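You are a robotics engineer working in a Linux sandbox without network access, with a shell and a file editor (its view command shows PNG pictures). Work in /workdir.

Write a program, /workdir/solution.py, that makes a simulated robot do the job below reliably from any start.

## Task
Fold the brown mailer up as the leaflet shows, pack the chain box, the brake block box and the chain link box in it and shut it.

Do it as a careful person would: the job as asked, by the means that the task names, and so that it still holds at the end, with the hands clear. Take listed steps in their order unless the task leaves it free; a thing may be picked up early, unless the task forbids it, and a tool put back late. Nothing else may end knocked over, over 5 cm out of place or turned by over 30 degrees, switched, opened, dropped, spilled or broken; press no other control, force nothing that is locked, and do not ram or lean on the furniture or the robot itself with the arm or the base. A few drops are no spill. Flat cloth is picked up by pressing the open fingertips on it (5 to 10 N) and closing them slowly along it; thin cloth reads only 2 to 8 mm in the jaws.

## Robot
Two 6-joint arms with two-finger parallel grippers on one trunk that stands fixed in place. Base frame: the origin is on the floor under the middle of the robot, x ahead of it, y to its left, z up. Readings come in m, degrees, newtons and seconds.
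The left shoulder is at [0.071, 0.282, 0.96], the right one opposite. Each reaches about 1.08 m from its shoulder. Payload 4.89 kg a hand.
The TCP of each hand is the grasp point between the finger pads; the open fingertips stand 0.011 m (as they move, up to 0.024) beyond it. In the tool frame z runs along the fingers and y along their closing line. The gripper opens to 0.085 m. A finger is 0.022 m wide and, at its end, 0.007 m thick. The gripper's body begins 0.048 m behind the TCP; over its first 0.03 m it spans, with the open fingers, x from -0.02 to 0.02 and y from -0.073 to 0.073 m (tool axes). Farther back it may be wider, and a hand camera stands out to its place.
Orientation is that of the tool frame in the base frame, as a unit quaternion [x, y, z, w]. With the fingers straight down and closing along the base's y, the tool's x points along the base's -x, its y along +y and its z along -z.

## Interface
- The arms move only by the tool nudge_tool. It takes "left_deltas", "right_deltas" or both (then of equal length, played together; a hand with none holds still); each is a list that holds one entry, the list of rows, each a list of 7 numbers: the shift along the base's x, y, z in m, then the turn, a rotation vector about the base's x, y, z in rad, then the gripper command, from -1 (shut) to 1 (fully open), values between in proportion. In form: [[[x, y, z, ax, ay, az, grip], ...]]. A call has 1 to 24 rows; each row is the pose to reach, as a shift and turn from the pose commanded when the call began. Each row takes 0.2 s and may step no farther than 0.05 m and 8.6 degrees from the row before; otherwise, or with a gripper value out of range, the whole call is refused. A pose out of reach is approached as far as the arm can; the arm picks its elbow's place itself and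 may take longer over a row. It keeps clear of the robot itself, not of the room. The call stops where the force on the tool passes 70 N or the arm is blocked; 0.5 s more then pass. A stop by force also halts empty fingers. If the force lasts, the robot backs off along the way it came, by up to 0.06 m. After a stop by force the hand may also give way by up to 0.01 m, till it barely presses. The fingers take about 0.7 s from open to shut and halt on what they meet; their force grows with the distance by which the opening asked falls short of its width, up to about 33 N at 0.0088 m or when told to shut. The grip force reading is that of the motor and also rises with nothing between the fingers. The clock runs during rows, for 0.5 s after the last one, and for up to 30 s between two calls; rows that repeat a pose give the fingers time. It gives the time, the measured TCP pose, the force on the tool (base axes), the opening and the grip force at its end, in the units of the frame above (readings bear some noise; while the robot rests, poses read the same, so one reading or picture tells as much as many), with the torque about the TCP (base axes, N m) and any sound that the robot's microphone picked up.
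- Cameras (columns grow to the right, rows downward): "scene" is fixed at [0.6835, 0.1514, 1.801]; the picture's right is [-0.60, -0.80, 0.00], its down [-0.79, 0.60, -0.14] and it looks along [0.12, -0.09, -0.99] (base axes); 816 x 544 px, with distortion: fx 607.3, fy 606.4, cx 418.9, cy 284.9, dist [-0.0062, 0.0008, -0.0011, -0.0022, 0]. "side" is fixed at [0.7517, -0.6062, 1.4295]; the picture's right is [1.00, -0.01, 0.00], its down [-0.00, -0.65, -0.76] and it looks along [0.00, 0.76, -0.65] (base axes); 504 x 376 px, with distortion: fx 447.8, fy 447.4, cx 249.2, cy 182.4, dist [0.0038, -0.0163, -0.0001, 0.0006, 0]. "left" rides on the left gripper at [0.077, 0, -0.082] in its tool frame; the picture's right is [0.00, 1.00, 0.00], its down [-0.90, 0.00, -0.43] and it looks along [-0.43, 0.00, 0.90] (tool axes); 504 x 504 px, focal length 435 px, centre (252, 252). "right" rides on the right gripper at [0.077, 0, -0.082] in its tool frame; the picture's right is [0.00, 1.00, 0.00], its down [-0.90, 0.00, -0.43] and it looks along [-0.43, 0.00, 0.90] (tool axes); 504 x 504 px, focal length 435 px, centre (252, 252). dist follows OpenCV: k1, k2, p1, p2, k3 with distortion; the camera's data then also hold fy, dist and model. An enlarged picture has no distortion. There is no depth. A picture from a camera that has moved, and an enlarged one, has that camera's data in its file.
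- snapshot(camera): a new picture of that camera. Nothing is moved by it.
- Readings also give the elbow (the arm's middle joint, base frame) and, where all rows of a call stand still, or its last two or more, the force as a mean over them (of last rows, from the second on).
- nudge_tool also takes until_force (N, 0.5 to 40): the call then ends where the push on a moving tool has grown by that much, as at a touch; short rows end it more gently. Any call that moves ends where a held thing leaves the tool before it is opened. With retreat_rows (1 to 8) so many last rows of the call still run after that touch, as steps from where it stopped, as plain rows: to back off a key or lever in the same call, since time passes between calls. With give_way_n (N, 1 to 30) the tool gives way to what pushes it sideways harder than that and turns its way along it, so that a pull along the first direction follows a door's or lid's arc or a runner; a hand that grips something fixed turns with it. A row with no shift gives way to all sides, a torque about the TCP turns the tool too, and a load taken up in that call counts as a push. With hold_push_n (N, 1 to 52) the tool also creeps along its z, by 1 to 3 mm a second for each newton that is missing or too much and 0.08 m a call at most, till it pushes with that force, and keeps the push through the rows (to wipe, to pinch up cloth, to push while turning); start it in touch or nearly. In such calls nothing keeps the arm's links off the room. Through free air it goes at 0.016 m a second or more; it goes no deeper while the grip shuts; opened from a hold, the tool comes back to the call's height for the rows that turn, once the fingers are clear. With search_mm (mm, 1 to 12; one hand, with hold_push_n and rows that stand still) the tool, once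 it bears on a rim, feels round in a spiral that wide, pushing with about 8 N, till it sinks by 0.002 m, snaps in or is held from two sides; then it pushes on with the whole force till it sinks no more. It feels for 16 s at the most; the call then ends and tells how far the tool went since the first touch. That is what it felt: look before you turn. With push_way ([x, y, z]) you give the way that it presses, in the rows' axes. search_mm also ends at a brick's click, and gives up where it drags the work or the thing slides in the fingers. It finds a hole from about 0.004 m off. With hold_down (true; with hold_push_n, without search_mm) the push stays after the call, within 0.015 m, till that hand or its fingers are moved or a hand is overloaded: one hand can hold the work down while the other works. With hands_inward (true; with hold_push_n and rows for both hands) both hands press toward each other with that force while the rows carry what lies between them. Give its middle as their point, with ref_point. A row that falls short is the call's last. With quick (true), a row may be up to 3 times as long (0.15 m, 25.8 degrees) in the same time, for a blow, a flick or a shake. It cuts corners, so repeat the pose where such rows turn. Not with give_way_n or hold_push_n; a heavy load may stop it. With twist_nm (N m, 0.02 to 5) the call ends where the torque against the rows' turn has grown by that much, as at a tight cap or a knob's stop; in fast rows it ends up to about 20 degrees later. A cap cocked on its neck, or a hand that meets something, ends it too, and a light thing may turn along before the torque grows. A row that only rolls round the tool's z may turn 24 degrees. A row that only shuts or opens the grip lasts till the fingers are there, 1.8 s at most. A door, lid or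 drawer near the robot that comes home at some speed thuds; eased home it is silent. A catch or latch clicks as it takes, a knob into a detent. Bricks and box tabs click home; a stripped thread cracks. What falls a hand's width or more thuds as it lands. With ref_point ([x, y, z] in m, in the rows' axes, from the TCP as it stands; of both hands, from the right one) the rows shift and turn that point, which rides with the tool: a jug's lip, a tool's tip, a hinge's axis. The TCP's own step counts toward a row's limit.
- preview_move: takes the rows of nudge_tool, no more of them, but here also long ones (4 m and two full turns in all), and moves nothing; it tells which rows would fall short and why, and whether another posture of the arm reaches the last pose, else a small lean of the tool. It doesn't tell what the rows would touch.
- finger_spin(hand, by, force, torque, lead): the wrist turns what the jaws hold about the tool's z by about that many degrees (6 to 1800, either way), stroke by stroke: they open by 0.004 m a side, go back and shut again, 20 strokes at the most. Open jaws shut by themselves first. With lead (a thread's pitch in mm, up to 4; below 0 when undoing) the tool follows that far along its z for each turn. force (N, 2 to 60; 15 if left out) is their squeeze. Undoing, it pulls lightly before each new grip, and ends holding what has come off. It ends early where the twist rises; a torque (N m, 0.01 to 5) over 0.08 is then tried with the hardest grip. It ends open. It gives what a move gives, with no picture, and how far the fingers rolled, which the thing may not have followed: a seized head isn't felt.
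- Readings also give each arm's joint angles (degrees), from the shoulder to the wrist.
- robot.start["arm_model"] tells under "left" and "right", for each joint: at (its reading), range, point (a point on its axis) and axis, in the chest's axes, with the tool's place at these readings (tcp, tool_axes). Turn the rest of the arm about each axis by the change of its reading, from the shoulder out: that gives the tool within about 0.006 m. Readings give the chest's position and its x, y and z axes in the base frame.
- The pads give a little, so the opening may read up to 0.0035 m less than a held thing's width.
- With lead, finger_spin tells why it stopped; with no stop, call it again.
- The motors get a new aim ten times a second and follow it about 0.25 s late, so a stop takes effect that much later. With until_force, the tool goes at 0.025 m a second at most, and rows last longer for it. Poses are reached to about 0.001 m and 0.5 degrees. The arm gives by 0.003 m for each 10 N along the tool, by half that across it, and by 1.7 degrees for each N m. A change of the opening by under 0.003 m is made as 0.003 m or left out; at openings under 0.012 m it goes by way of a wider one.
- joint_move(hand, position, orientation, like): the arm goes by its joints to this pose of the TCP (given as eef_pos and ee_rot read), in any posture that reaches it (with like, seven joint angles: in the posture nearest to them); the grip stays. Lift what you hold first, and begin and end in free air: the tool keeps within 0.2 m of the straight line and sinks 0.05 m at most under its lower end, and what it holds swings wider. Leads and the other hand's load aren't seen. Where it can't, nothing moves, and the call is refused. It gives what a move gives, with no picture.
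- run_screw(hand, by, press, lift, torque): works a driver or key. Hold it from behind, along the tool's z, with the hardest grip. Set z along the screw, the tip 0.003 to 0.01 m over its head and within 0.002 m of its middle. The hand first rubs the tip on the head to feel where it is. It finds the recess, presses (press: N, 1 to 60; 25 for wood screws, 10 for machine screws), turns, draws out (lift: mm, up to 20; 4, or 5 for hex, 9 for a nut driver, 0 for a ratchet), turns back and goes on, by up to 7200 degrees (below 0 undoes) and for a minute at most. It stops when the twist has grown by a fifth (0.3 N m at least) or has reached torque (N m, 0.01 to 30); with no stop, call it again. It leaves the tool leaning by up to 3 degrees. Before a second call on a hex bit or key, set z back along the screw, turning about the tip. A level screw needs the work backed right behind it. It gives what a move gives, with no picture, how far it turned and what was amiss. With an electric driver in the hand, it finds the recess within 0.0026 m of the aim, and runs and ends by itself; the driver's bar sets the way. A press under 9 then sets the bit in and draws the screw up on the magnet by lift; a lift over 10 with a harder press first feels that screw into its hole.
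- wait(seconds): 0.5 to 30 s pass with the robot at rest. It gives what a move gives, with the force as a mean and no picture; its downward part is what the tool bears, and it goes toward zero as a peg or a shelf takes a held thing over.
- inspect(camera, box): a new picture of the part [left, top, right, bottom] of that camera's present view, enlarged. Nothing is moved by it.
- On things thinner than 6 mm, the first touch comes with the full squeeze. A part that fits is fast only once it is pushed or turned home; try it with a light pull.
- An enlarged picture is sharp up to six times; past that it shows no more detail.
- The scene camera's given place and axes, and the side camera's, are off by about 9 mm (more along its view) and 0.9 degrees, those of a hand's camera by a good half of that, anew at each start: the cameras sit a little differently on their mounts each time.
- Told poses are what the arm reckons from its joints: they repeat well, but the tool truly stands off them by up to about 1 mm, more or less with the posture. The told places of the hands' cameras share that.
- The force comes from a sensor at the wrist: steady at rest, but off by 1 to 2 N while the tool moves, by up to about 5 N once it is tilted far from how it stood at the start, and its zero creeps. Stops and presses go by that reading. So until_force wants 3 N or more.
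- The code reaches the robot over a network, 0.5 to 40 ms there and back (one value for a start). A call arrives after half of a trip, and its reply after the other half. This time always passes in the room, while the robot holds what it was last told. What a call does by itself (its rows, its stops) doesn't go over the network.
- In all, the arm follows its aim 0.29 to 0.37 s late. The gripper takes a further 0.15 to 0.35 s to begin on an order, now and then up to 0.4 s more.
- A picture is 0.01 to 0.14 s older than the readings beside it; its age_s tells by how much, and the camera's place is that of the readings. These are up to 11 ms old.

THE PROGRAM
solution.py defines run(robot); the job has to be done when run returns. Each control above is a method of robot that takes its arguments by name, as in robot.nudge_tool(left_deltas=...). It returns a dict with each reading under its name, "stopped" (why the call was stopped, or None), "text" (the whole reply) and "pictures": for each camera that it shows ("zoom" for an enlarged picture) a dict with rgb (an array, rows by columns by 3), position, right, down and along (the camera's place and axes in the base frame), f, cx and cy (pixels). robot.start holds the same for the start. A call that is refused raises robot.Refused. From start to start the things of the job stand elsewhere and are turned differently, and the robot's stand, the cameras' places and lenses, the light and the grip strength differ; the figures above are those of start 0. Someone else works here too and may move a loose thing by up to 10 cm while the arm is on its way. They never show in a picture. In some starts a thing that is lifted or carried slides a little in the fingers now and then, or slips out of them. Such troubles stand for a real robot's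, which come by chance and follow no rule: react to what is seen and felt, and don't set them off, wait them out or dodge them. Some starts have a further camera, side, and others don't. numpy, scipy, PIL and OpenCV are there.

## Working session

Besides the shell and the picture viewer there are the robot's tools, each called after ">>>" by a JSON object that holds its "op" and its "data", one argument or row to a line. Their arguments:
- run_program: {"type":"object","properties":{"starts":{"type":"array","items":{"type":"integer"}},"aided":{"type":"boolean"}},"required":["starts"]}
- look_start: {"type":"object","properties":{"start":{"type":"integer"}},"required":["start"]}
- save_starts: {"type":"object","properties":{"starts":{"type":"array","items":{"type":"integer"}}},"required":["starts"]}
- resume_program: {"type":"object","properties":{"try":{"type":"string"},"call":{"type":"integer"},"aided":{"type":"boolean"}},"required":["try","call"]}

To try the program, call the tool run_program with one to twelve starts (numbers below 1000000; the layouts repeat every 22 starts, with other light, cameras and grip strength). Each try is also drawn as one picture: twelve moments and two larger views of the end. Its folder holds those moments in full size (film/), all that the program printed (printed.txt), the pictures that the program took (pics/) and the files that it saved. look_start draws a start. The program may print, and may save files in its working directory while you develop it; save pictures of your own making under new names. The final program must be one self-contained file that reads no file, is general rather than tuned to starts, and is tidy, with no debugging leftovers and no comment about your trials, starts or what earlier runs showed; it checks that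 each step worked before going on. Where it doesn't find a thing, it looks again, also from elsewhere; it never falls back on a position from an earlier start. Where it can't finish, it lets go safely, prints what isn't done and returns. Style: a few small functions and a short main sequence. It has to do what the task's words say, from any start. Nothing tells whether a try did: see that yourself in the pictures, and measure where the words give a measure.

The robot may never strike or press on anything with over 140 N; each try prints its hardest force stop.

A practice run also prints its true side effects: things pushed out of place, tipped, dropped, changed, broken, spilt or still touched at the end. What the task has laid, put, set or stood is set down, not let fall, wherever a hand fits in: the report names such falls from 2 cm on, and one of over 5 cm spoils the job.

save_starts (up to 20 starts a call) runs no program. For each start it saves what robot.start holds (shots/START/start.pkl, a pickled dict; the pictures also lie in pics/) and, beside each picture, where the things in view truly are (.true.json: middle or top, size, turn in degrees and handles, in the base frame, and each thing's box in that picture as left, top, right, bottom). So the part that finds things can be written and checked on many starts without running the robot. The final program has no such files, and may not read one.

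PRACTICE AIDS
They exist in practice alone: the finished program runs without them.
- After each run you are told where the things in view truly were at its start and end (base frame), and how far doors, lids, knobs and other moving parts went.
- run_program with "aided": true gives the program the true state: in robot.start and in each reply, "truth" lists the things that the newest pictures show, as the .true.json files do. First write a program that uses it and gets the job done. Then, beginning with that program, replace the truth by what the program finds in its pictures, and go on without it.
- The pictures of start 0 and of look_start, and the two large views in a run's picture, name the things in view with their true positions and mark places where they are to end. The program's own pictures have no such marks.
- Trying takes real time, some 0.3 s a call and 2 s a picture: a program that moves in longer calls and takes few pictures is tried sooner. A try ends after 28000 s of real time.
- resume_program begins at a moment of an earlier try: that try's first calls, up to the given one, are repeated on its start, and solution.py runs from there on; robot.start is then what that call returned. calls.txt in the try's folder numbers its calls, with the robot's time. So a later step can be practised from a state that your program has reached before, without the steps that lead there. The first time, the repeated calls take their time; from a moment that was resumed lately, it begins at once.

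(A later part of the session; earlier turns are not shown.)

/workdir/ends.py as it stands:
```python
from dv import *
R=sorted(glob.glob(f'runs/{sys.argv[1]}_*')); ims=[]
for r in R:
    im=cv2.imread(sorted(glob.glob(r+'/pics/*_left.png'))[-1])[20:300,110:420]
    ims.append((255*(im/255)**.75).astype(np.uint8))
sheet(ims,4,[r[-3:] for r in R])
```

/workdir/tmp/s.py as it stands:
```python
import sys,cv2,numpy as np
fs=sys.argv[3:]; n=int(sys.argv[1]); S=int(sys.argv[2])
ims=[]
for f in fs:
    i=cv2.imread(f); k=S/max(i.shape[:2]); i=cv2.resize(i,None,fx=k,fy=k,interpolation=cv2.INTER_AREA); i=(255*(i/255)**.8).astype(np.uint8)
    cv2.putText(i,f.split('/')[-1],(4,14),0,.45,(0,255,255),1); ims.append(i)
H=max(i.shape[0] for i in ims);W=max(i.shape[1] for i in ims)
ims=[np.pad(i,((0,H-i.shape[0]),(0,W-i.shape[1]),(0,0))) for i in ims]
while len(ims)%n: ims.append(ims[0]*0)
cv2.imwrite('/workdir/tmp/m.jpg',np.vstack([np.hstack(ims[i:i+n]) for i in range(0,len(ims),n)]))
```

View /workdir/tmp/m.jpg

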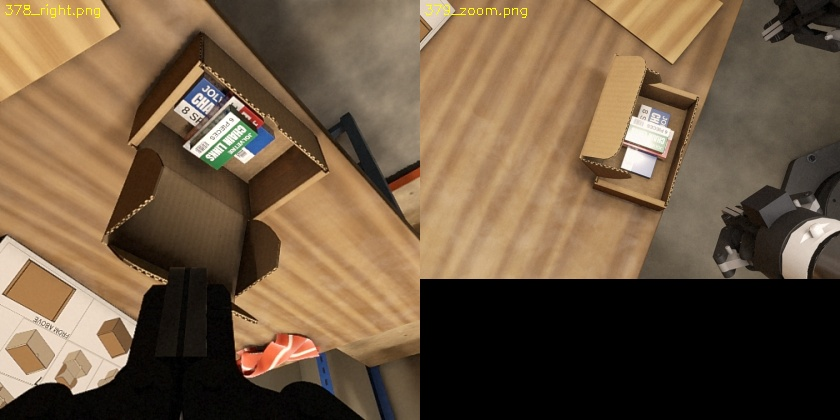

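>>> {"op": "run_program", "data": {
  "starts": [190,191,192,193,194,195,196,197,198,199,200]
}}

```text
start 190: the program ran to its end; ended at 684 s after 312 calls; force stops 0; side effects: none; picture: runs/107_start190/film.png
truly, at the start (base frame, m): brown mailer middle [0.77, 0.22, 0.741], turned -89.0 degrees; chain box middle [0.786, -0.267, 0.758], turned 173.0 degrees; brown mailer inside top [0.774, 0.22, 0.743], turned -89.0 degrees; brake block box middle [0.795, -0.179, 0.758], turned 168.0 degrees; chain link box middle [0.818, -0.097, 0.757], turned 175.0 degrees; brown mailer front wall middle [0.677, 0.218, 0.741], turned to 0.0 degrees (shut 90.0, open 0.0); brown mailer left front ear middle [0.676, 0.333, 0.741], turned to -0.0 degrees (shut 90.0, open 0.0); brown mailer right front ear middle [0.68, 0.103, 0.741], turned to -0.0 degrees (shut 90.0, open 0.0); brown mailer left outer wall middle [0.767, 0.35, 0.741], turned to -0.0 degrees (shut 90.0, open 0.0); brown mailer left wall top middle [0.766, 0.39, 0.741], turned to 0.0 degrees (shut 90.0, open 0.0); order board middle [0.8, -0.18, 0.744], turned 171.0 degrees; brown mailer right outer wall middle [0.772, 0.09, 0.741], turned to -0.0 degrees (shut 90.0, open 0.0); brown mailer back wall middle [0.863, 0.222, 0.741], turned to -0.0 degrees (shut 90.0, open 0.0); brown mailer left inner wall middle [0.766, 0.429, 0.741], turned to 0.0 degrees (shut 90.0, open 0.0); brown mailer left back ear middle [0.859, 0.337, 0.741], turned to 0.0 degrees (shut 90.0, open 0.0); brown mailer right wall top middle [0.773, 0.05, 0.741], turned to 0.0 degrees (shut 90.0, open 0.0)
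truly, at the end (base frame, m): brown mailer middle [0.667, 0.208, 0.741], turned -88.0 degrees; chain box middle [0.665, 0.202, 0.752], turned -88.0 degrees; brown mailer inside top [0.671, 0.208, 0.743], turned -88.0 degrees; brake block box middle [0.672, 0.198, 0.77], turned -178.0 degrees; chain link box middle [0.672, 0.199, 0.787], turned -177.0 degrees; brown mailer left wall top middle [0.664, 0.298, 0.814], turned to 92.3 degrees (shut 90.0, open 0.0); brown mailer left front ear middle [0.632, 0.297, 0.777], turned to 89.5 degrees (shut 90.0, open 0.0); brown mailer left outer wall middle [0.663, 0.301, 0.778], turned to 89.6 degrees (shut 90.0, open 0.0); brown mailer left lid wing middle [0.665, 0.288, 0.787], turned to 95.1 degrees (shut 90.0, open 0.0); brown mailer left inner wall middle [0.664, 0.294, 0.778], turned to 87.1 degrees (shut 90.0, open 0.0); brown mailer left back ear middle [0.694, 0.299, 0.776], turned to 89.5 degrees (shut 90.0, open 0.0)
truly, parts that move: brown mailer front wall turns from 90 (shut) to 0 (open) degrees: 0 at the start, -4.4 to 137.9 on the way, 89.4 at the end; brown mailer left front ear turns from 90 (shut) to 0 (open) degrees: -0 at the start, -5.8 to 165.4 on the way, 89.5 at the end; brown mailer right front ear turns from 90 (shut) to 0 (open) degrees: -0 at the start, -5.8 to 166.9 on the way, 89.5 at the end; brown mailer left outer wall turns from 90 (shut) to 0 (open) degrees: -0 at the start, -0 to 90.4 on the way, 89.6 at the end; brown mailer left wall top turns from 90 (shut) to 0 (open) degrees: 0 at the start, -0.4 to 94.8 on the way, 92.3 at the end; brown mailer right outer wall turns from 90 (shut) to 0 (open) degrees: -0 at the start, -0 to 90.4 on the way, 89.6 at the end; brown mailer back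 wall turns from 90 (shut) to 0 (open) degrees: -0 at the start, -1.3 to 130.3 on the way, 90.9 at the end; brown mailer left inner wall turns from 90 (shut) to 0 (open) degrees: 0 at the start, 0 to 150.1 on the way, 87.1 at the end
The mailer is folded, packed and shut.

start 191: the program ran to its end; ended at 703 s after 312 calls; force stops 0; side effects: none; picture: runs/107_start191/film.png
truly, at the start (base frame, m): brown mailer middle [0.757, 0.11, 0.741], turned -81.0 degrees; chain box middle [0.899, -0.236, 0.758], turned -76.0 degrees; brown mailer inside top [0.761, 0.111, 0.743], turned -81.0 degrees; brake block box middle [0.814, -0.259, 0.758], turned -81.0 degrees; chain link box middle [0.729, -0.267, 0.757], turned -74.0 degrees; brown mailer left front ear middle [0.65, 0.211, 0.741], turned to -0.0 degrees (shut 90.0, open 0.0); brown mailer front wall middle [0.666, 0.097, 0.741], turned to 0.0 degrees (shut 90.0, open 0.0); brown mailer left outer wall middle [0.738, 0.239, 0.741], turned to -0.0 degrees (shut 90.0, open 0.0); brown mailer right front ear middle [0.684, -0.017, 0.741], turned to -0.0 degrees (shut 90.0, open 0.0); brown mailer left wall top middle [0.732, 0.278, 0.741], turned to 0.0 degrees (shut 90.0, open 0.0); brown mailer left inner wall middle [0.726, 0.317, 0.741], turned to 0.0 degrees (shut 90.0, open 0.0); order board middle [0.813, -0.254, 0.744], turned -78.0 degrees; brown mailer right outer wall middle [0.777, -0.018, 0.741], turned to -0.0 degrees (shut 90.0, open 0.0); brown mailer left back ear middle [0.831, 0.238, 0.741], turned to 0.0 degrees (shut 90.0, open 0.0); brown mailer back wall middle [0.85, 0.124, 0.741], turned to -0.0 degrees (shut 90.0, open 0.0)
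truly, at the end (base frame, m): brown mailer middle [0.669, 0.205, 0.741], turned -87.0 degrees; chain box middle [0.668, 0.197, 0.752], turned -85.0 degrees; brown mailer inside top [0.673, 0.205, 0.743], turned -87.0 degrees; brake block box middle [0.67, 0.193, 0.77], turned -177.0 degrees; chain link box middle [0.673, 0.193, 0.787], turned -177.0 degrees; brown mailer left wall top middle [0.664, 0.295, 0.814], turned to 92.0 degrees (shut 90.0, open 0.0); brown mailer left front ear middle [0.633, 0.293, 0.777], turned to 89.5 degrees (shut 90.0, open 0.0); brown mailer left outer wall middle [0.664, 0.298, 0.778], turned to 89.6 degrees (shut 90.0, open 0.0); brown mailer left lid wing middle [0.666, 0.284, 0.787], turned to 95.5 degrees (shut 90.0, open 0.0); brown mailer left inner wall middle [0.664, 0.291, 0.778], turned to 87.4 degrees (shut 90.0, open 0.0); brown mailer left back ear middle [0.695, 0.297, 0.776], turned to 89.5 degrees (shut 90.0, open 0.0)
truly, parts that move: brown mailer left front ear turns from 90 (shut) to 0 (open) degrees: -0 at the start, -5 to 165.3 on the way, 89.5 at the end; brown mailer front wall turns from 90 (shut) to 0 (open) degrees: 0 at the start, -4.1 to 137.4 on the way, 89.6 at the end; brown mailer left outer wall turns from 90 (shut) to 0 (open) degrees: -0 at the start, -0.1 to 90.4 on the way, 89.6 at the end; brown mailer right front ear turns from 90 (shut) to 0 (open) degrees: -0 at the start, -5 to 164 on the way, 89.5 at the end; brown mailer left wall top turns from 90 (shut) to 0 (open) degrees: 0 at the start, -0.2 to 94.4 on the way, 92 at the end; brown mailer left inner wall turns from 90 (shut) to 0 (open) degrees: 0 at the start, 0 to 149.7 on the way, 87.4 at the end; brown mailer right outer wall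 turns from 90 (shut) to 0 (open) degrees: -0 at the start, -0.1 to 90.4 on the way, 89.6 at the end; brown mailer left back ear turns from 90 (shut) to 0 (open) degrees: 0 at the start, 0 to 162.4 on the way, 89.5 at the end
The mailer is folded, packed and shut.

start 192: the program ran to its end; ended at 690 s after 312 calls; force stops 0; side effects: none; picture: runs/107_start192/film.png
truly, at the start (base frame, m): brown mailer middle [0.792, 0.215, 0.741], turned -79.0 degrees; chain box middle [0.753, -0.108, 0.758], turned 14.0 degrees; brown mailer inside top [0.796, 0.216, 0.743], turned -79.0 degrees; brake block box middle [0.776, -0.193, 0.758], turned 9.0 degrees; chain link box middle [0.784, -0.278, 0.757], turned 16.0 degrees; brown mailer left front ear middle [0.68, 0.311, 0.741], turned to -0.0 degrees (shut 90.0, open 0.0); brown mailer left outer wall middle [0.768, 0.343, 0.741], turned to -0.0 degrees (shut 90.0, open 0.0); brown mailer front wall middle [0.7, 0.198, 0.741], turned to 0.0 degrees (shut 90.0, open 0.0); brown mailer left wall top middle [0.76, 0.382, 0.741], turned to 0.0 degrees (shut 90.0, open 0.0); brown mailer left inner wall middle [0.753, 0.42, 0.741], turned to 0.0 degrees (shut 90.0, open 0.0); brown mailer left back ear middle [0.86, 0.345, 0.741], turned to 0.0 degrees (shut 90.0, open 0.0); brown mailer back wall middle [0.883, 0.232, 0.741], turned to -0.0 degrees (shut 90.0, open 0.0); brown mailer right front ear middle [0.723, 0.085, 0.741], turned to -0.0 degrees (shut 90.0, open 0.0); order board middle [0.771, -0.194, 0.744], turned 12.0 degrees; brown mailer right outer wall middle [0.816, 0.087, 0.741], turned to -0.0 degrees (shut 90.0, open 0.0); brown mailer left lid wing middle [0.952,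 0.356, 0.741], turned to 0.0 degrees (shut 90.0, open 0.0)
truly, at the end (base frame, m): brown mailer middle [0.717, 0.153, 0.741], turned -92.0 degrees; chain box middle [0.716, 0.144, 0.752], turned 86.0 degrees; brown mailer inside top [0.721, 0.153, 0.743], turned -92.0 degrees; brake block box middle [0.721, 0.142, 0.77], turned -2.0 degrees; chain link box middle [0.72, 0.141, 0.787], turned -3.0 degrees
truly, parts that move: brown mailer left front ear turns from 90 (shut) to 0 (open) degrees: -0 at the start, -7.6 to 165 on the way, 89.5 at the end; brown mailer left outer wall turns from 90 (shut) to 0 (open) degrees: -0 at the start, -0 to 90.4 on the way, 89.6 at the end; brown mailer front wall turns from 90 (shut) to 0 (open) degrees: 0 at the start, -4.4 to 138.8 on the way, 89.3 at the end; brown mailer left wall top turns from 90 (shut) to 0 (open) degrees: 0 at the start, -0.2 to 94.3 on the way, 92 at the end; brown mailer left inner wall turns from 90 (shut) to 0 (open) degrees: 0 at the start, 0 to 149.4 on the way, 87.4 at the end; brown mailer left back ear turns from 90 (shut) to 0 (open) degrees: 0 at the start, 0 to 164.2 on the way, 89.5 at the end; brown mailer back wall turns from 90 (shut) to 0 (open) degrees: -0 at the start, -1.3 to 130 on the way, 91 at the end; brown mailer right front ear turns from 90 (shut) to 0 (open) degrees: -0 at the start, -7.6 to 165.4 on the way, 89.5 at the end
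The mailer is folded, packed and shut.

start 193: the program ran to its end; ended at 711 s after 324 calls; force stops 0; side effects: none; picture: runs/107_start193/film.png
truly, at the start (base frame, m): brown mailer middle [0.748, 0.27, 0.741], turned -97.0 degrees; chain box middle [0.705, -0.097, 0.758], turned 91.0 degrees; brown mailer inside top [0.752, 0.27, 0.743], turned -97.0 degrees; brake block box middle [0.793, -0.093, 0.758], turned 86.0 degrees; chain link box middle [0.878, -0.103, 0.757], turned 93.0 degrees; brown mailer front wall middle [0.656, 0.282, 0.741], turned to 0.0 degrees (shut 90.0, open 0.0); brown mailer left front ear middle [0.672, 0.397, 0.741], turned to -0.0 degrees (shut 90.0, open 0.0); brown mailer right front ear middle [0.643, 0.168, 0.741], turned to -0.0 degrees (shut 90.0, open 0.0); brown mailer left outer wall middle [0.765, 0.399, 0.741], turned to -0.0 degrees (shut 90.0, open 0.0); brown mailer right outer wall middle [0.732, 0.142, 0.741], turned to -0.0 degrees (shut 90.0, open 0.0); brown mailer left wall top middle [0.77, 0.439, 0.741], turned to 0.0 degrees (shut 90.0, open 0.0); order board middle [0.793, -0.098, 0.744], turned 89.0 degrees; brown mailer right wall top middle [0.726, 0.102, 0.741], turned to 0.0 degrees (shut 90.0, open 0.0); brown mailer left inner wall middle [0.775, 0.478, 0.741], turned to 0.0 degrees (shut 90.0, open 0.0); brown mailer back wall middle [0.841, 0.258, 0.741], turned to -0.0 degrees (shut 90.0, open 0.0); brown mailer left back ear middle [0.854, 0.373, 0.741], turned to 0.0 degrees (shut 90.0, open 0.0)
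truly, at the end (base frame, m): brown mailer middle [0.672, 0.208, 0.741], turned -88.0 degrees; chain box middle [0.669, 0.203, 0.752], turned 92.0 degrees; brown mailer inside top [0.676, 0.208, 0.743], turned -88.0 degrees; brake block box middle [0.677, 0.199, 0.77], turned 2.0 degrees; chain link box middle [0.676, 0.198, 0.787], turned 2.0 degrees; brown mailer left wall top middle [0.669, 0.298, 0.814], turned to 92.1 degrees (shut 90.0, open 0.0); brown mailer left front ear middle [0.637, 0.297, 0.777], turned to 89.5 degrees (shut 90.0, open 0.0); brown mailer left outer wall middle [0.669, 0.302, 0.778], turned to 89.6 degrees (shut 90.0, open 0.0); brown mailer left lid wing middle [0.671, 0.288, 0.786], turned to 95.1 degrees (shut 90.0, open 0.0); brown mailer left inner wall middle [0.669, 0.295, 0.778], turned to 87.3 degrees (shut 90.0, open 0.0); brown mailer left back ear middle [0.699, 0.299, 0.776], turned to 89.5 degrees (shut 90.0, open 0.0)
truly, parts that move: brown mailer front wall turns from 90 (shut) to 0 (open) degrees: 0 at the start, -4.4 to 138.2 on the way, 89.3 at the end; brown mailer left front ear turns from 90 (shut) to 0 (open) degrees: -0 at the start, -6.4 to 166.4 on the way, 89.5 at the end; brown mailer right front ear turns from 90 (shut) to 0 (open) degrees: -0 at the start, -6.4 to 165.6 on the way, 89.5 at the end; brown mailer left outer wall turns from 90 (shut) to 0 (open) degrees: -0 at the start, -0 to 90.4 on the way, 89.6 at the end; brown mailer right outer wall turns from 90 (shut) to 0 (open) degrees: -0 at the start, -0.1 to 90.4 on the way, 89.6 at the end; brown mailer left wall top turns from 90 (shut) to 0 (open) degrees: 0 at the start, -0.3 to 94.6 on the way, 92.1 at the end; brown mailer right wall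 top turns from 90 (shut) to 0 (open) degrees: 0 at the start, -0.2 to 94.5 on the way, 90.2 at the end; brown mailer left inner wall turns from 90 (shut) to 0 (open) degrees: 0 at the start, 0 to 150.1 on the way, 87.3 at the end
Looking again: the carton is not in the fingers.
The mailer is folded, packed and shut.

start 194: the program ran to its end; ended at 700 s after 315 calls; force stops 0; side effects: none; picture: runs/107_start194/film.png
truly, at the start (base frame, m): brown mailer middle [0.738, 0.224, 0.741], turned -100.0 degrees; chain box middle [0.912, -0.013, 0.758], turned 4.0 degrees; brown mailer inside top [0.742, 0.224, 0.743], turned -100.0 degrees; brake block box middle [0.921, -0.101, 0.758], turned -1.0 degrees; chain link box middle [0.916, -0.186, 0.757], turned 6.0 degrees; brown mailer left front ear middle [0.668, 0.354, 0.741], turned to -0.0 degrees (shut 90.0, open 0.0); brown mailer left outer wall middle [0.761, 0.352, 0.741], turned to -0.0 degrees (shut 90.0, open 0.0); brown mailer front wall middle [0.647, 0.24, 0.741], turned to 0.0 degrees (shut 90.0, open 0.0); brown mailer left wall top middle [0.768, 0.392, 0.741], turned to 0.0 degrees (shut 90.0, open 0.0); brown mailer left inner wall middle [0.775, 0.43, 0.741], turned to 0.0 degrees (shut 90.0, open 0.0); brown mailer left back ear middle [0.849, 0.322, 0.741], turned to 0.0 degrees (shut 90.0, open 0.0); brown mailer back wall middle [0.83, 0.208, 0.741], turned to -0.0 degrees (shut 90.0, open 0.0); brown mailer right front ear middle [0.628, 0.127, 0.741], turned to -0.0 degrees (shut 90.0, open 0.0); brown mailer right inner wall middle [0.702, 0.018, 0.741], turned to 0.0 degrees (shut 90.0, open 0.0); brown mailer right outer wall middle [0.716, 0.096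, 0.741], turned to -0.0 degrees (shut 90.0, open 0.0); brown mailer left lid wing middle [0.938, 0.3, 0.741], turned to 0.0 degrees (shut 90.0, open 0.0)
truly, at the end (base frame, m): brown mailer middle [0.672, 0.23, 0.741], turned -90.0 degrees; chain box middle [0.674, 0.224, 0.752], turned 90.0 degrees; brown mailer inside top [0.676, 0.23, 0.743], turned -90.0 degrees; brake block box middle [0.671, 0.22, 0.77], turned 0.0 degrees; chain link box middle [0.679, 0.219, 0.787], turned 0.0 degrees; brown mailer left wall top middle [0.672, 0.32, 0.814], turned to 92.2 degrees (shut 90.0, open 0.0); brown mailer left front ear middle [0.64, 0.32, 0.777], turned to 89.5 degrees (shut 90.0, open 0.0); brown mailer left outer wall middle [0.671, 0.324, 0.778], turned to 89.6 degrees (shut 90.0, open 0.0); brown mailer left lid wing middle [0.673, 0.31, 0.787], turned to 95.5 degrees (shut 90.0, open 0.0); brown mailer left inner wall middle [0.672, 0.317, 0.778], turned to 87.2 degrees (shut 90.0, open 0.0); brown mailer left back ear middle [0.702, 0.321, 0.776], turned to 89.5 degrees (shut 90.0, open 0.0); brown mailer tuck flap middle [0.618, 0.23, 0.78], turned to 89.9 degrees (shut 90.0, open 0.0); brown mailer front wall middle [0.615, 0.23, 0.778], turned to 89.3 degrees (shut 90.0, open 0.0); brown mailer lid middle [0.672, 0.23, 0.814], turned to 89.8 degrees (shut 90.0, open 0.0)
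truly, parts that move: brown mailer left front ear turns from 90 (shut) to 0 (open) degrees: -0 at the start, -7 to 165.5 on the way, 89.5 at the end; brown mailer left outer wall turns from 90 (shut) to 0 (open) degrees: -0 at the start, -0 to 90.5 on the way, 89.6 at the end; brown mailer front wall turns from 90 (shut) to 0 (open) degrees: 0 at the start, -4.3 to 138.5 on the way, 89.3 at the end; brown mailer left wall top turns from 90 (shut) to 0 (open) degrees: 0 at the start, -0.2 to 94.6 on the way, 92.2 at the end; brown mailer left inner wall turns from 90 (shut) to 0 (open) degrees: 0 at the start, 0 to 149.1 on the way, 87.2 at the end; brown mailer left back ear turns from 90 (shut) to 0 (open) degrees: 0 at the start, 0 to 164.3 on the way, 89.5 at the end; brown mailer back wall turns from 90 (shut) to 0 (open) degrees: -0 at the start, -1.2 to 130.7 on the way, 91 at the end; brown mailer right front ear turns from 90 (shut) to 0 (open) degrees: -0 at the start, -7 to 166 on the way, 89.5 at the end
The mailer is folded, packed and shut.

start 195: the program ran to its end; ended at 696 s after 320 calls; force stops 0; side effects: none; picture: runs/107_start195/film.png
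truly, at the start (base frame, m): brown mailer middle [0.722, 0.28, 0.741], turned -75.0 degrees; chain box middle [0.785, -0.078, 0.758], turned 100.0 degrees; brown mailer inside top [0.726, 0.281, 0.743], turned -75.0 degrees; brake block box middle [0.871, -0.062, 0.758], turned 95.0 degrees; chain link box middle [0.957, -0.059, 0.757], turned 102.0 degrees; brown mailer left front ear middle [0.604, 0.367, 0.741], turned to -0.0 degrees (shut 90.0, open 0.0); brown mailer front wall middle [0.632, 0.256, 0.741], turned to 0.0 degrees (shut 90.0, open 0.0); brown mailer left outer wall middle [0.688, 0.405, 0.741], turned to -0.0 degrees (shut 90.0, open 0.0); brown mailer left wall top middle [0.678, 0.444, 0.741], turned to 0.0 degrees (shut 90.0, open 0.0); brown mailer left inner wall middle [0.668, 0.482, 0.741], turned to 0.0 degrees (shut 90.0, open 0.0); brown mailer right front ear middle [0.663, 0.145, 0.741], turned to -0.0 degrees (shut 90.0, open 0.0); brown mailer left back ear middle [0.781, 0.414, 0.741], turned to 0.0 degrees (shut 90.0, open 0.0); brown mailer back wall middle [0.812, 0.304, 0.741], turned to -0.0 degrees (shut 90.0, open 0.0); brown mailer right outer wall middle [0.755, 0.154, 0.741], turned to -0.0 degrees (shut 90.0, open 0.0)
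truly, at the end (base frame, m): brown mailer middle [0.668, 0.207, 0.741], turned -89.0 degrees; chain box middle [0.667, 0.201, 0.752], turned 91.0 degrees; brown mailer inside top [0.672, 0.207, 0.743], turned -89.0 degrees; brake block box middle [0.672, 0.195, 0.77], turned 1.0 degrees; chain link box middle [0.672, 0.198, 0.787], turned 1.0 degrees; brown mailer left wall top middle [0.667, 0.297, 0.814], turned to 92.0 degrees (shut 90.0, open 0.0); brown mailer left front ear middle [0.636, 0.296, 0.777], turned to 89.5 degrees (shut 90.0, open 0.0); brown mailer left outer wall middle [0.667, 0.3, 0.778], turned to 89.6 degrees (shut 90.0, open 0.0); brown mailer left lid wing middle [0.669, 0.286, 0.786], turned to 95.1 degrees (shut 90.0, open 0.0); brown mailer left inner wall middle [0.667, 0.293, 0.778], turned to 87.4 degrees (shut 90.0, open 0.0); brown mailer left back ear middle [0.698, 0.297, 0.776], turned to 89.5 degrees (shut 90.0, open 0.0)
truly, parts that move: brown mailer left front ear turns from 90 (shut) to 0 (open) degrees: -0 at the start, -6.8 to 164 on the way, 89.5 at the end; brown mailer front wall turns from 90 (shut) to 0 (open) degrees: 0 at the start, -4.3 to 138.4 on the way, 89.6 at the end; brown mailer left outer wall turns from 90 (shut) to 0 (open) degrees: -0 at the start, -0 to 90.4 on the way, 89.6 at the end; brown mailer left wall top turns from 90 (shut) to 0 (open) degrees: 0 at the start, -0.1 to 94.6 on the way, 92 at the end; brown mailer left inner wall turns from 90 (shut) to 0 (open) degrees: 0 at the start, 0 to 149.7 on the way, 87.4 at the end; brown mailer right front ear turns from 90 (shut) to 0 (open) degrees: -0 at the start, -6.8 to 165.3 on the way, 89.5 at the end; brown mailer left back ear turns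 from 90 (shut) to 0 (open) degrees: 0 at the start, 0 to 165 on the way, 89.5 at the end; brown mailer back wall turns from 90 (shut) to 0 (open) degrees: -0 at the start, -1.1 to 130.5 on the way, 90.8 at the end
The mailer is folded, packed and shut.

start 196: the program ran to its end; ended at 701 s after 312 calls; force stops 0; side effects: none; picture: runs/107_start196/film.png
truly, at the start (base frame, m): brown mailer middle [0.756, 0.227, 0.741], turned -110.0 degrees; chain box middle [0.932, -0.122, 0.758], turned -98.0 degrees; brown mailer inside top [0.76, 0.226, 0.743], turned -110.0 degrees; brake block box middle [0.844, -0.113, 0.758], turned -103.0 degrees; chain link box middle [0.762, -0.09, 0.757], turned -96.0 degrees; brown mailer left front ear middle [0.71, 0.367, 0.741], turned to -0.0 degrees (shut 90.0, open 0.0); brown mailer front wall middle [0.669, 0.259, 0.741], turned to -0.0 degrees (shut 90.0, open 0.0); brown mailer left outer wall middle [0.801, 0.349, 0.741], turned to -0.0 degrees (shut 90.0, open 0.0); brown mailer left wall top middle [0.815, 0.386, 0.741], turned to 0.0 degrees (shut 90.0, open 0.0); brown mailer left inner wall middle [0.829, 0.423, 0.741], turned to 0.0 degrees (shut 90.0, open 0.0); brown mailer left back ear middle [0.882, 0.303, 0.741], turned to 0.0 degrees (shut 90.0, open 0.0); brown mailer right front ear middle [0.63, 0.151, 0.741], turned to -0.0 degrees (shut 90.0, open 0.0); brown mailer right inner wall middle [0.683, 0.031, 0.741], turned to 0.0 degrees (shut 90.0, open 0.0); brown mailer back wall middle [0.843, 0.195, 0.741], turned to -0.0 degrees (shut 90.0, open 0.0); order board middle [0.845, -0.108, 0.744], turned -100.0 degrees; brown mailer right outer wall middle [0.711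, 0.105, 0.741], turned to -0.0 degrees (shut 90.0, open 0.0)
truly, at the end (base frame, m): brown mailer middle [0.721, 0.149, 0.741], turned -91.0 degrees; chain box middle [0.721, 0.141, 0.752], turned -91.0 degrees; brown mailer inside top [0.725, 0.149, 0.743], turned -91.0 degrees; brake block box middle [0.725, 0.138, 0.77], turned 179.0 degrees; chain link box middle [0.726, 0.138, 0.787], turned 179.0 degrees
truly, parts that move: brown mailer left front ear turns from 90 (shut) to 0 (open) degrees: -0 at the start, -6.1 to 164.5 on the way, 89.5 at the end; brown mailer front wall turns from 90 (shut) to 0 (open) degrees: -0 at the start, -4.2 to 138 on the way, 89.3 at the end; brown mailer left outer wall turns from 90 (shut) to 0 (open) degrees: -0 at the start, -0 to 90.4 on the way, 89.6 at the end; brown mailer left wall top turns from 90 (shut) to 0 (open) degrees: 0 at the start, -0.2 to 94.7 on the way, 92.2 at the end; brown mailer left inner wall turns from 90 (shut) to 0 (open) degrees: 0 at the start, 0 to 151.7 on the way, 87.2 at the end; brown mailer left back ear turns from 90 (shut) to 0 (open) degrees: 0 at the start, 0 to 163.8 on the way, 89.5 at the end; brown mailer right front ear turns from 90 (shut) to 0 (open) degrees: -0 at the start, -6.1 to 164.1 on the way, 89.5 at the end; brown mailer right inner wall turns from 90 (shut) to 0 (open) degrees: 0 at the start, 0 to 147.7 on the way, 89.7 at the end
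The mailer is folded, packed and shut.

start 197: the program ran to its end; ended at 686 s after 314 calls; force stops 0; side effects: none; picture: runs/107_start197/film.png
truly, at the start (base frame, m): brown mailer middle [0.733, 0.255, 0.741], turned -79.0 degrees; chain box middle [0.702, -0.131, 0.758], turned 55.0 degrees; brown mailer inside top [0.737, 0.256, 0.743], turned -79.0 degrees; brake block box middle [0.775, -0.181, 0.758], turned 50.0 degrees; chain link box middle [0.837, -0.239, 0.757], turned 57.0 degrees; order board middle [0.772, -0.185, 0.744], turned 53.0 degrees; brown mailer front wall middle [0.642, 0.237, 0.741], turned to 0.0 degrees (shut 90.0, open 0.0); brown mailer right front ear middle [0.666, 0.124, 0.741], turned to -0.0 degrees (shut 90.0, open 0.0); brown mailer left front ear middle [0.62, 0.35, 0.741], turned to -0.0 degrees (shut 90.0, open 0.0); brown mailer right outer wall middle [0.759, 0.128, 0.741], turned to -0.0 degrees (shut 90.0, open 0.0); brown mailer left outer wall middle [0.707, 0.383, 0.741], turned to -0.0 degrees (shut 90.0, open 0.0); brown mailer right wall top middle [0.767, 0.089, 0.741], turned to 0.0 degrees (shut 90.0, open 0.0); brown mailer left wall top middle [0.699, 0.422, 0.741], turned to 0.0 degrees (shut 90.0, open 0.0); brown mailer right inner wall middle [0.775, 0.05, 0.741], turned to 0.0 degrees (shut 90.0, open 0.0); brown mailer back wall middle [0.824, 0.274, 0.741], turned to -0.0 degrees (shut 90.0, open 0.0); brown mailer left inner wall middle [0.692, 0.46, 0.741], turned to 0.0 degrees (shut 90.0, open 0.0)
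truly, at the end (base frame, m): brown mailer middle [0.671, 0.202, 0.741], turned -87.0 degrees; chain box middle [0.671, 0.194, 0.752], turned 92.0 degrees; brown mailer inside top [0.675, 0.202, 0.743], turned -87.0 degrees; brake block box middle [0.676, 0.192, 0.77], turned 3.0 degrees; chain link box middle [0.674, 0.19, 0.787], turned 2.0 degrees; brown mailer left wall top middle [0.667, 0.292, 0.814], turned to 91.9 degrees (shut 90.0, open 0.0); brown mailer left front ear middle [0.635, 0.29, 0.777], turned to 89.5 degrees (shut 90.0, open 0.0); brown mailer left outer wall middle [0.667, 0.295, 0.778], turned to 89.6 degrees (shut 90.0, open 0.0); brown mailer left lid wing middle [0.669, 0.281, 0.786], turned to 94.9 degrees (shut 90.0, open 0.0); brown mailer left inner wall middle [0.667, 0.288, 0.778], turned to 87.5 degrees (shut 90.0, open 0.0); brown mailer left back ear middle [0.697, 0.293, 0.776], turned to 89.5 degrees (shut 90.0, open 0.0)
truly, parts that move: brown mailer front wall turns from 90 (shut) to 0 (open) degrees: 0 at the start, -4.1 to 139.1 on the way, 89.3 at the end; brown mailer right front ear turns from 90 (shut) to 0 (open) degrees: -0 at the start, -8.2 to 165.3 on the way, 89.5 at the end; brown mailer left front ear turns from 90 (shut) to 0 (open) degrees: -0 at the start, -8.2 to 165.3 on the way, 89.5 at the end; brown mailer right outer wall turns from 90 (shut) to 0 (open) degrees: -0 at the start, -0 to 90.4 on the way, 89.6 at the end; brown mailer left outer wall turns from 90 (shut) to 0 (open) degrees: -0 at the start, -0.1 to 90.4 on the way, 89.6 at the end; brown mailer right wall top turns from 90 (shut) to 0 (open) degrees: 0 at the start, -0.2 to 94 on the way, 89.7 at the end; brown mailer left wall top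 turns from 90 (shut) to 0 (open) degrees: 0 at the start, -0.3 to 94.6 on the way, 91.9 at the end; brown mailer right inner wall turns from 90 (shut) to 0 (open) degrees: 0 at the start, 0 to 150 on the way, 89.7 at the end
The mailer is folded, packed and shut.

start 198: the program ran to its end; ended at 747 s after 335 calls; force stops 0; side effects: none; picture: runs/107_start198/film.png
truly, at the start (base frame, m): brown mailer middle [0.781, 0.225, 0.741], turned -74.0 degrees; chain box middle [0.736, -0.157, 0.758], turned 105.0 degrees; brown mailer inside top [0.785, 0.226, 0.743], turned -74.0 degrees; brake block box middle [0.82, -0.133, 0.758], turned 100.0 degrees; chain link box middle [0.905, -0.123, 0.757], turned 107.0 degrees; brown mailer left front ear middle [0.662, 0.311, 0.741], turned to -0.0 degrees (shut 90.0, open 0.0); brown mailer left wall top middle [0.734, 0.389, 0.741], turned to 0.0 degrees (shut 90.0, open 0.0); brown mailer left outer wall middle [0.745, 0.35, 0.741], turned to -0.0 degrees (shut 90.0, open 0.0); brown mailer left inner wall middle [0.724, 0.426, 0.741], turned to 0.0 degrees (shut 90.0, open 0.0); brown mailer front wall middle [0.692, 0.2, 0.741], turned to 0.0 degrees (shut 90.0, open 0.0); brown mailer left back ear middle [0.838, 0.361, 0.741], turned to 0.0 degrees (shut 90.0, open 0.0); brown mailer back wall middle [0.871, 0.251, 0.741], turned to -0.0 degrees (shut 90.0, open 0.0); brown mailer right front ear middle [0.725, 0.089, 0.741], turned to -0.0 degrees (shut 90.0, open 0.0); brown mailer left lid wing middle [0.928, 0.381, 0.741], turned to 0.0 degrees (shut 90.0, open 0.0); order board middle [0.821, -0.138, 0.744], turned 103.0 degrees; brown mailer right outer wall middle [0.817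, 0.1, 0.741], turned to -0.0 degrees (shut 90.0, open 0.0)
truly, at the end (base frame, m): brown mailer middle [0.671, 0.206, 0.741], turned -88.0 degrees; chain box middle [0.669, 0.197, 0.752], turned 90.0 degrees; brown mailer inside top [0.675, 0.206, 0.743], turned -88.0 degrees; chain link box middle [0.67, 0.195, 0.787], turned 1.0 degrees; brown mailer left wall top middle [0.668, 0.296, 0.814], turned to 92.0 degrees (shut 90.0, open 0.0); brown mailer left front ear middle [0.637, 0.295, 0.777], turned to 89.5 degrees (shut 90.0, open 0.0); brown mailer left outer wall middle [0.668, 0.299, 0.778], turned to 89.6 degrees (shut 90.0, open 0.0); brown mailer left lid wing middle [0.67, 0.285, 0.786], turned to 95.1 degrees (shut 90.0, open 0.0); brown mailer left inner wall middle [0.668, 0.292, 0.778], turned to 87.4 degrees (shut 90.0, open 0.0); brown mailer left back ear middle [0.699, 0.296, 0.776], turned to 89.5 degrees (shut 90.0, open 0.0)
truly, parts that move: brown mailer left front ear turns from 90 (shut) to 0 (open) degrees: -0 at the start, -5.4 to 164.1 on the way, 89.5 at the end; brown mailer left wall top turns from 90 (shut) to 0 (open) degrees: 0 at the start, -0.2 to 94.4 on the way, 92 at the end; brown mailer left outer wall turns from 90 (shut) to 0 (open) degrees: -0 at the start, -0 to 90.5 on the way, 89.6 at the end; brown mailer left inner wall turns from 90 (shut) to 0 (open) degrees: 0 at the start, 0 to 149.6 on the way, 87.4 at the end; brown mailer front wall turns from 90 (shut) to 0 (open) degrees: 0 at the start, -4.2 to 137.7 on the way, 89.4 at the end; brown mailer left back ear turns from 90 (shut) to 0 (open) degrees: 0 at the start, 0 to 163.2 on the way, 89.5 at the end; brown mailer back wall turns from 90 (shut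) to 0 (open) degrees: -0 at the start, -1.1 to 130.1 on the way, 90.9 at the end; brown mailer right front ear turns from 90 (shut) to 0 (open) degrees: -0 at the start, -5.4 to 165.9 on the way, 89.5 at the end
Looking again: the carton is not in the fingers.
Looking again: the carton is not in the fingers.
The mailer is folded, packed and shut.

start 199: the program ran to its end; ended at 694 s after 312 calls; force stops 0; side effects: none; picture: runs/107_start199/film.png
truly, at the start (base frame, m): brown mailer middle [0.771, 0.308, 0.741], turned -102.0 degrees; chain box middle [0.929, -0.073, 0.758], turned -86.0 degrees; brown mailer inside top [0.775, 0.307, 0.743], turned -102.0 degrees; brake block box middle [0.841, -0.081, 0.758], turned -91.0 degrees; chain link box middle [0.756, -0.076, 0.757], turned -84.0 degrees; brown mailer front wall middle [0.68, 0.327, 0.741], turned to -0.0 degrees (shut 90.0, open 0.0); brown mailer left front ear middle [0.705, 0.44, 0.741], turned to -0.0 degrees (shut 90.0, open 0.0); brown mailer right front ear middle [0.658, 0.214, 0.741], turned to -0.0 degrees (shut 90.0, open 0.0); brown mailer left outer wall middle [0.798, 0.435, 0.741], turned to -0.0 degrees (shut 90.0, open 0.0); brown mailer left wall top middle [0.806, 0.474, 0.741], turned to 0.0 degrees (shut 90.0, open 0.0); brown mailer right outer wall middle [0.744, 0.181, 0.741], turned to -0.0 degrees (shut 90.0, open 0.0); brown mailer left inner wall middle [0.814, 0.512, 0.741], turned to 0.0 degrees (shut 90.0, open 0.0); brown mailer back wall middle [0.862, 0.289, 0.741], turned to -0.0 degrees (shut 90.0, open 0.0); brown mailer right wall top middle [0.736, 0.142, 0.741], turned to 0.0 degrees (shut 90.0, open 0.0); order board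 middle [0.841, -0.076, 0.744], turned -88.0 degrees; brown mailer left back ear middle [0.884, 0.402, 0.741], turned to 0.0 degrees (shut 90.0, open 0.0)
truly, at the end (base frame, m): brown mailer middle [0.717, 0.155, 0.741], turned -88.0 degrees; chain box middle [0.716, 0.149, 0.752], turned -87.0 degrees; brown mailer inside top [0.721, 0.155, 0.743], turned -88.0 degrees; brake block box middle [0.72, 0.145, 0.77], turned -179.0 degrees; chain link box middle [0.72, 0.146, 0.787], turned -178.0 degrees
truly, parts that move: brown mailer front wall turns from 90 (shut) to 0 (open) degrees: -0 at the start, -4.1 to 137.4 on the way, 89.3 at the end; brown mailer left front ear turns from 90 (shut) to 0 (open) degrees: -0 at the start, -5.1 to 163.5 on the way, 89.5 at the end; brown mailer right front ear turns from 90 (shut) to 0 (open) degrees: -0 at the start, -5.1 to 164.1 on the way, 89.5 at the end; brown mailer left outer wall turns from 90 (shut) to 0 (open) degrees: -0 at the start, -0.1 to 90.4 on the way, 89.6 at the end; brown mailer left wall top turns from 90 (shut) to 0 (open) degrees: 0 at the start, -0.3 to 94.9 on the way, 92.7 at the end; brown mailer right outer wall turns from 90 (shut) to 0 (open) degrees: -0 at the start, -0 to 90.4 on the way, 89.6 at the end; brown mailer left inner wall turns from 90 (shut) to 0 (open) degrees: 0 at the start, 0 to 149.8 on the way, 86.7 at the end; brown mailer back wall turns from 90 (shut) to 0 (open) degrees: -0 at the start, -0.9 to 129.8 on the way, 91 at the end
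The mailer is folded, packed and shut.

start 200: the program ran to its end; ended at 695 s after 312 calls; force stops 0; side effects: none; picture: runs/107_start200/film.png
truly, at the start (base frame, m): brown mailer middle [0.763, 0.29, 0.741], turned -73.0 degrees; chain box middle [0.699, -0.152, 0.758], turned 83.0 degrees; brown mailer inside top [0.767, 0.291, 0.743], turned -73.0 degrees; brake block box middle [0.786, -0.162, 0.758], turned 78.0 degrees; chain link box middle [0.869, -0.184, 0.757], turned 85.0 degrees; order board middle [0.786, -0.167, 0.744], turned 81.0 degrees; brown mailer front wall middle [0.675, 0.262, 0.741], turned to 0.0 degrees (shut 90.0, open 0.0); brown mailer right front ear middle [0.709, 0.153, 0.741], turned to -0.0 degrees (shut 90.0, open 0.0); brown mailer left front ear middle [0.642, 0.373, 0.741], turned to -0.0 degrees (shut 90.0, open 0.0); brown mailer right outer wall middle [0.801, 0.165, 0.741], turned to -0.0 degrees (shut 90.0, open 0.0); brown mailer left outer wall middle [0.725, 0.414, 0.741], turned to -0.0 degrees (shut 90.0, open 0.0); brown mailer right wall top middle [0.813, 0.127, 0.741], turned to 0.0 degrees (shut 90.0, open 0.0); brown mailer left wall top middle [0.714, 0.452, 0.741], turned to 0.0 degrees (shut 90.0, open 0.0); brown mailer right inner wall middle [0.824, 0.09, 0.741], turned to 0.0 degrees (shut 90.0, open 0.0); brown mailer left inner wall middle [0.702, 0.489, 0.741], turned to 0.0 degrees (shut 90.0, open 0.0); brown mailer back wall middle [0.852, 0.317, 0.741], turned to -0.0 degrees (shut 90.0, open 0.0)
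truly, at the end (base frame, m): brown mailer middle [0.666, 0.206, 0.741], turned -88.0 degrees; chain box middle [0.664, 0.197, 0.752], turned 91.0 degrees; brown mailer inside top [0.67, 0.207, 0.743], turned -88.0 degrees; brake block box middle [0.668, 0.195, 0.77], turned 2.0 degrees; chain link box middle [0.667, 0.195, 0.787], turned 2.0 degrees; brown mailer left wall top middle [0.663, 0.297, 0.814], turned to 91.7 degrees (shut 90.0, open 0.0); brown mailer left front ear middle [0.632, 0.295, 0.777], turned to 89.5 degrees (shut 90.0, open 0.0); brown mailer left outer wall middle [0.663, 0.3, 0.778], turned to 89.6 degrees (shut 90.0, open 0.0); brown mailer left lid wing middle [0.665, 0.286, 0.786], turned to 95.3 degrees (shut 90.0, open 0.0); brown mailer left inner wall middle [0.663, 0.293, 0.778], turned to 87.8 degrees (shut 90.0, open 0.0); brown mailer left back ear middle [0.694, 0.298, 0.776], turned to 89.5 degrees (shut 90.0, open 0.0)
truly, parts that move: brown mailer front wall turns from 90 (shut) to 0 (open) degrees: 0 at the start, -4.2 to 137.8 on the way, 89.3 at the end; brown mailer right front ear turns from 90 (shut) to 0 (open) degrees: -0 at the start, -5.6 to 164.5 on the way, 89.5 at the end; brown mailer left front ear turns from 90 (shut) to 0 (open) degrees: -0 at the start, -5.6 to 165.1 on the way, 89.5 at the end; brown mailer right outer wall turns from 90 (shut) to 0 (open) degrees: -0 at the start, -0 to 90.4 on the way, 89.6 at the end; brown mailer left outer wall turns from 90 (shut) to 0 (open) degrees: -0 at the start, -0 to 90.4 on the way, 89.6 at the end; brown mailer right wall top turns from 90 (shut) to 0 (open) degrees: 0 at the start, -0.1 to 94.4 on the way, 90.1 at the end; brown mailer left wall top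 turns from 90 (shut) to 0 (open) degrees: 0 at the start, -0.3 to 94.1 on the way, 91.7 at the end; brown mailer right inner wall turns from 90 (shut) to 0 (open) degrees: 0 at the start, 0 to 147.8 on the way, 89.4 at the end
The mailer is folded, packed and shut.
```

```bash
cd /workdir && cmp solution.py tmp/final_e.py && echo same && wc solution.py && python3 ends.py 107 && ls runs | tail -15
```

```text
same
 1258  7357 57198 solution.py
106_start177
106_start178
106_start179
106_start189
107_start190
107_start191
107_start192
107_start193
107_start194
107_start195
107_start196
107_start197
107_start198
107_start199
107_start200
```

View /workdir/tmp/m.jpg

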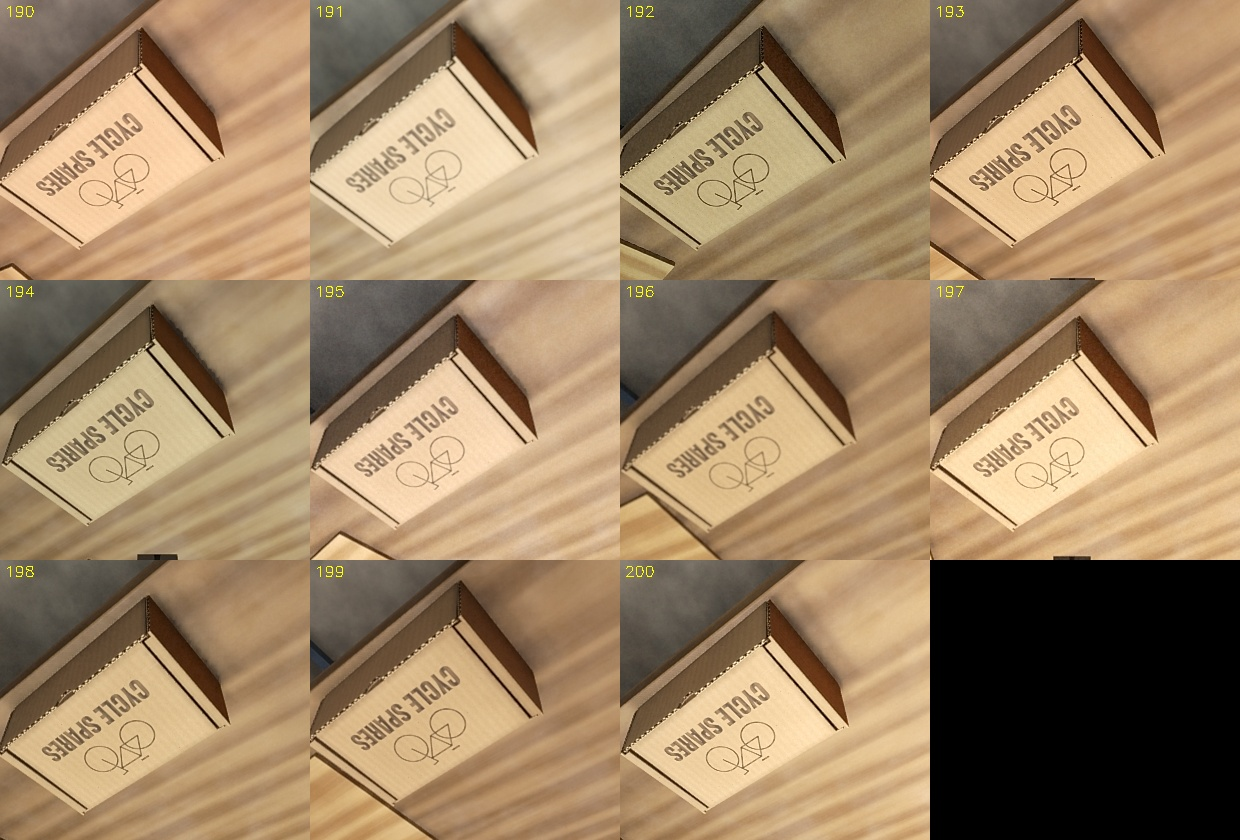

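```bash
cd /workdir && cat ends.py; ls runs/107_start198 runs/107_start198/pics | head -80; cat runs/107_start198/printed.txt
```

```text
from dv import *
R=sorted(glob.glob(f'runs/{sys.argv[1]}_*')); ims=[]
for r in R:
    im=cv2.imread(sorted(glob.glob(r+'/pics/*_left.png'))[-1])[20:300,110:420]
    ims.append((255*(im/255)**.75).astype(np.uint8))
sheet(ims,4,[r[-3:] for r in R])
runs/107_start198:
calls.txt
film
film.png
pics
printed.txt
solution.py

runs/107_start198/pics:
000_left.json
000_left.png
000_right.json
000_right.png
000_scene.json
000_scene.png
000_side.json
000_side.png
002_scene.json
002_scene.png
003_zoom.json
003_zoom.png
005_left.json
005_left.png
008_left.json
008_left.png
010_left.json
010_left.png
013_left.json
013_left.png
017_right.json
017_right.png
019_right.json
019_right.png
023_scene.json
023_scene.png
025_scene.json
025_scene.png
027_scene.json
027_scene.png
029_scene.json
029_scene.png
041_left.json
041_left.png
042_zoom.json
042_zoom.png
062_left.json
062_left.png
063_zoom.json
063_zoom.png
075_left.json
075_left.png
076_zoom.json
076_zoom.png
084_left.json
084_left.png
085_zoom.json
085_zoom.png
093_left.json
093_left.png
094_zoom.json
094_zoom.png
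107_left.json
107_left.png
108_zoom.json
108_zoom.png
117_right.json
117_right.png
118_zoom.json
118_zoom.png
125_right.json
125_right.png
126_zoom.json
126_zoom.png
133_right.json
133_right.png
134_zoom.json
134_zoom.png
146_right.json
146_right.png
147_zoom.json
Looking again: the carton is not in the fingers.
Looking again: the carton is not in the fingers.
The mailer is folded, packed and shut.
```

```bash
cd /workdir && P=runs/107_start198/pics; ls $P/*.png | tail -14; python3 tmp/s.py 3 420 $(ls $P/*.png | tail -8 | head -6)
```

```text
runs/107_start198/pics/327_right.png
runs/107_start198/pics/328_zoom.png
runs/107_start198/pics/334_right.png
runs/107_start198/pics/335_zoom.png
runs/107_start198/pics/342_left.png
runs/107_start198/pics/343_zoom.png
runs/107_start198/pics/351_left.png
runs/107_start198/pics/352_zoom.png
runs/107_start198/pics/359_left.png
runs/107_start198/pics/360_zoom.png
runs/107_start198/pics/363_right.png
runs/107_start198/pics/364_zoom.png
runs/107_start198/pics/376_left.png
runs/107_start198/pics/377_zoom.png
```

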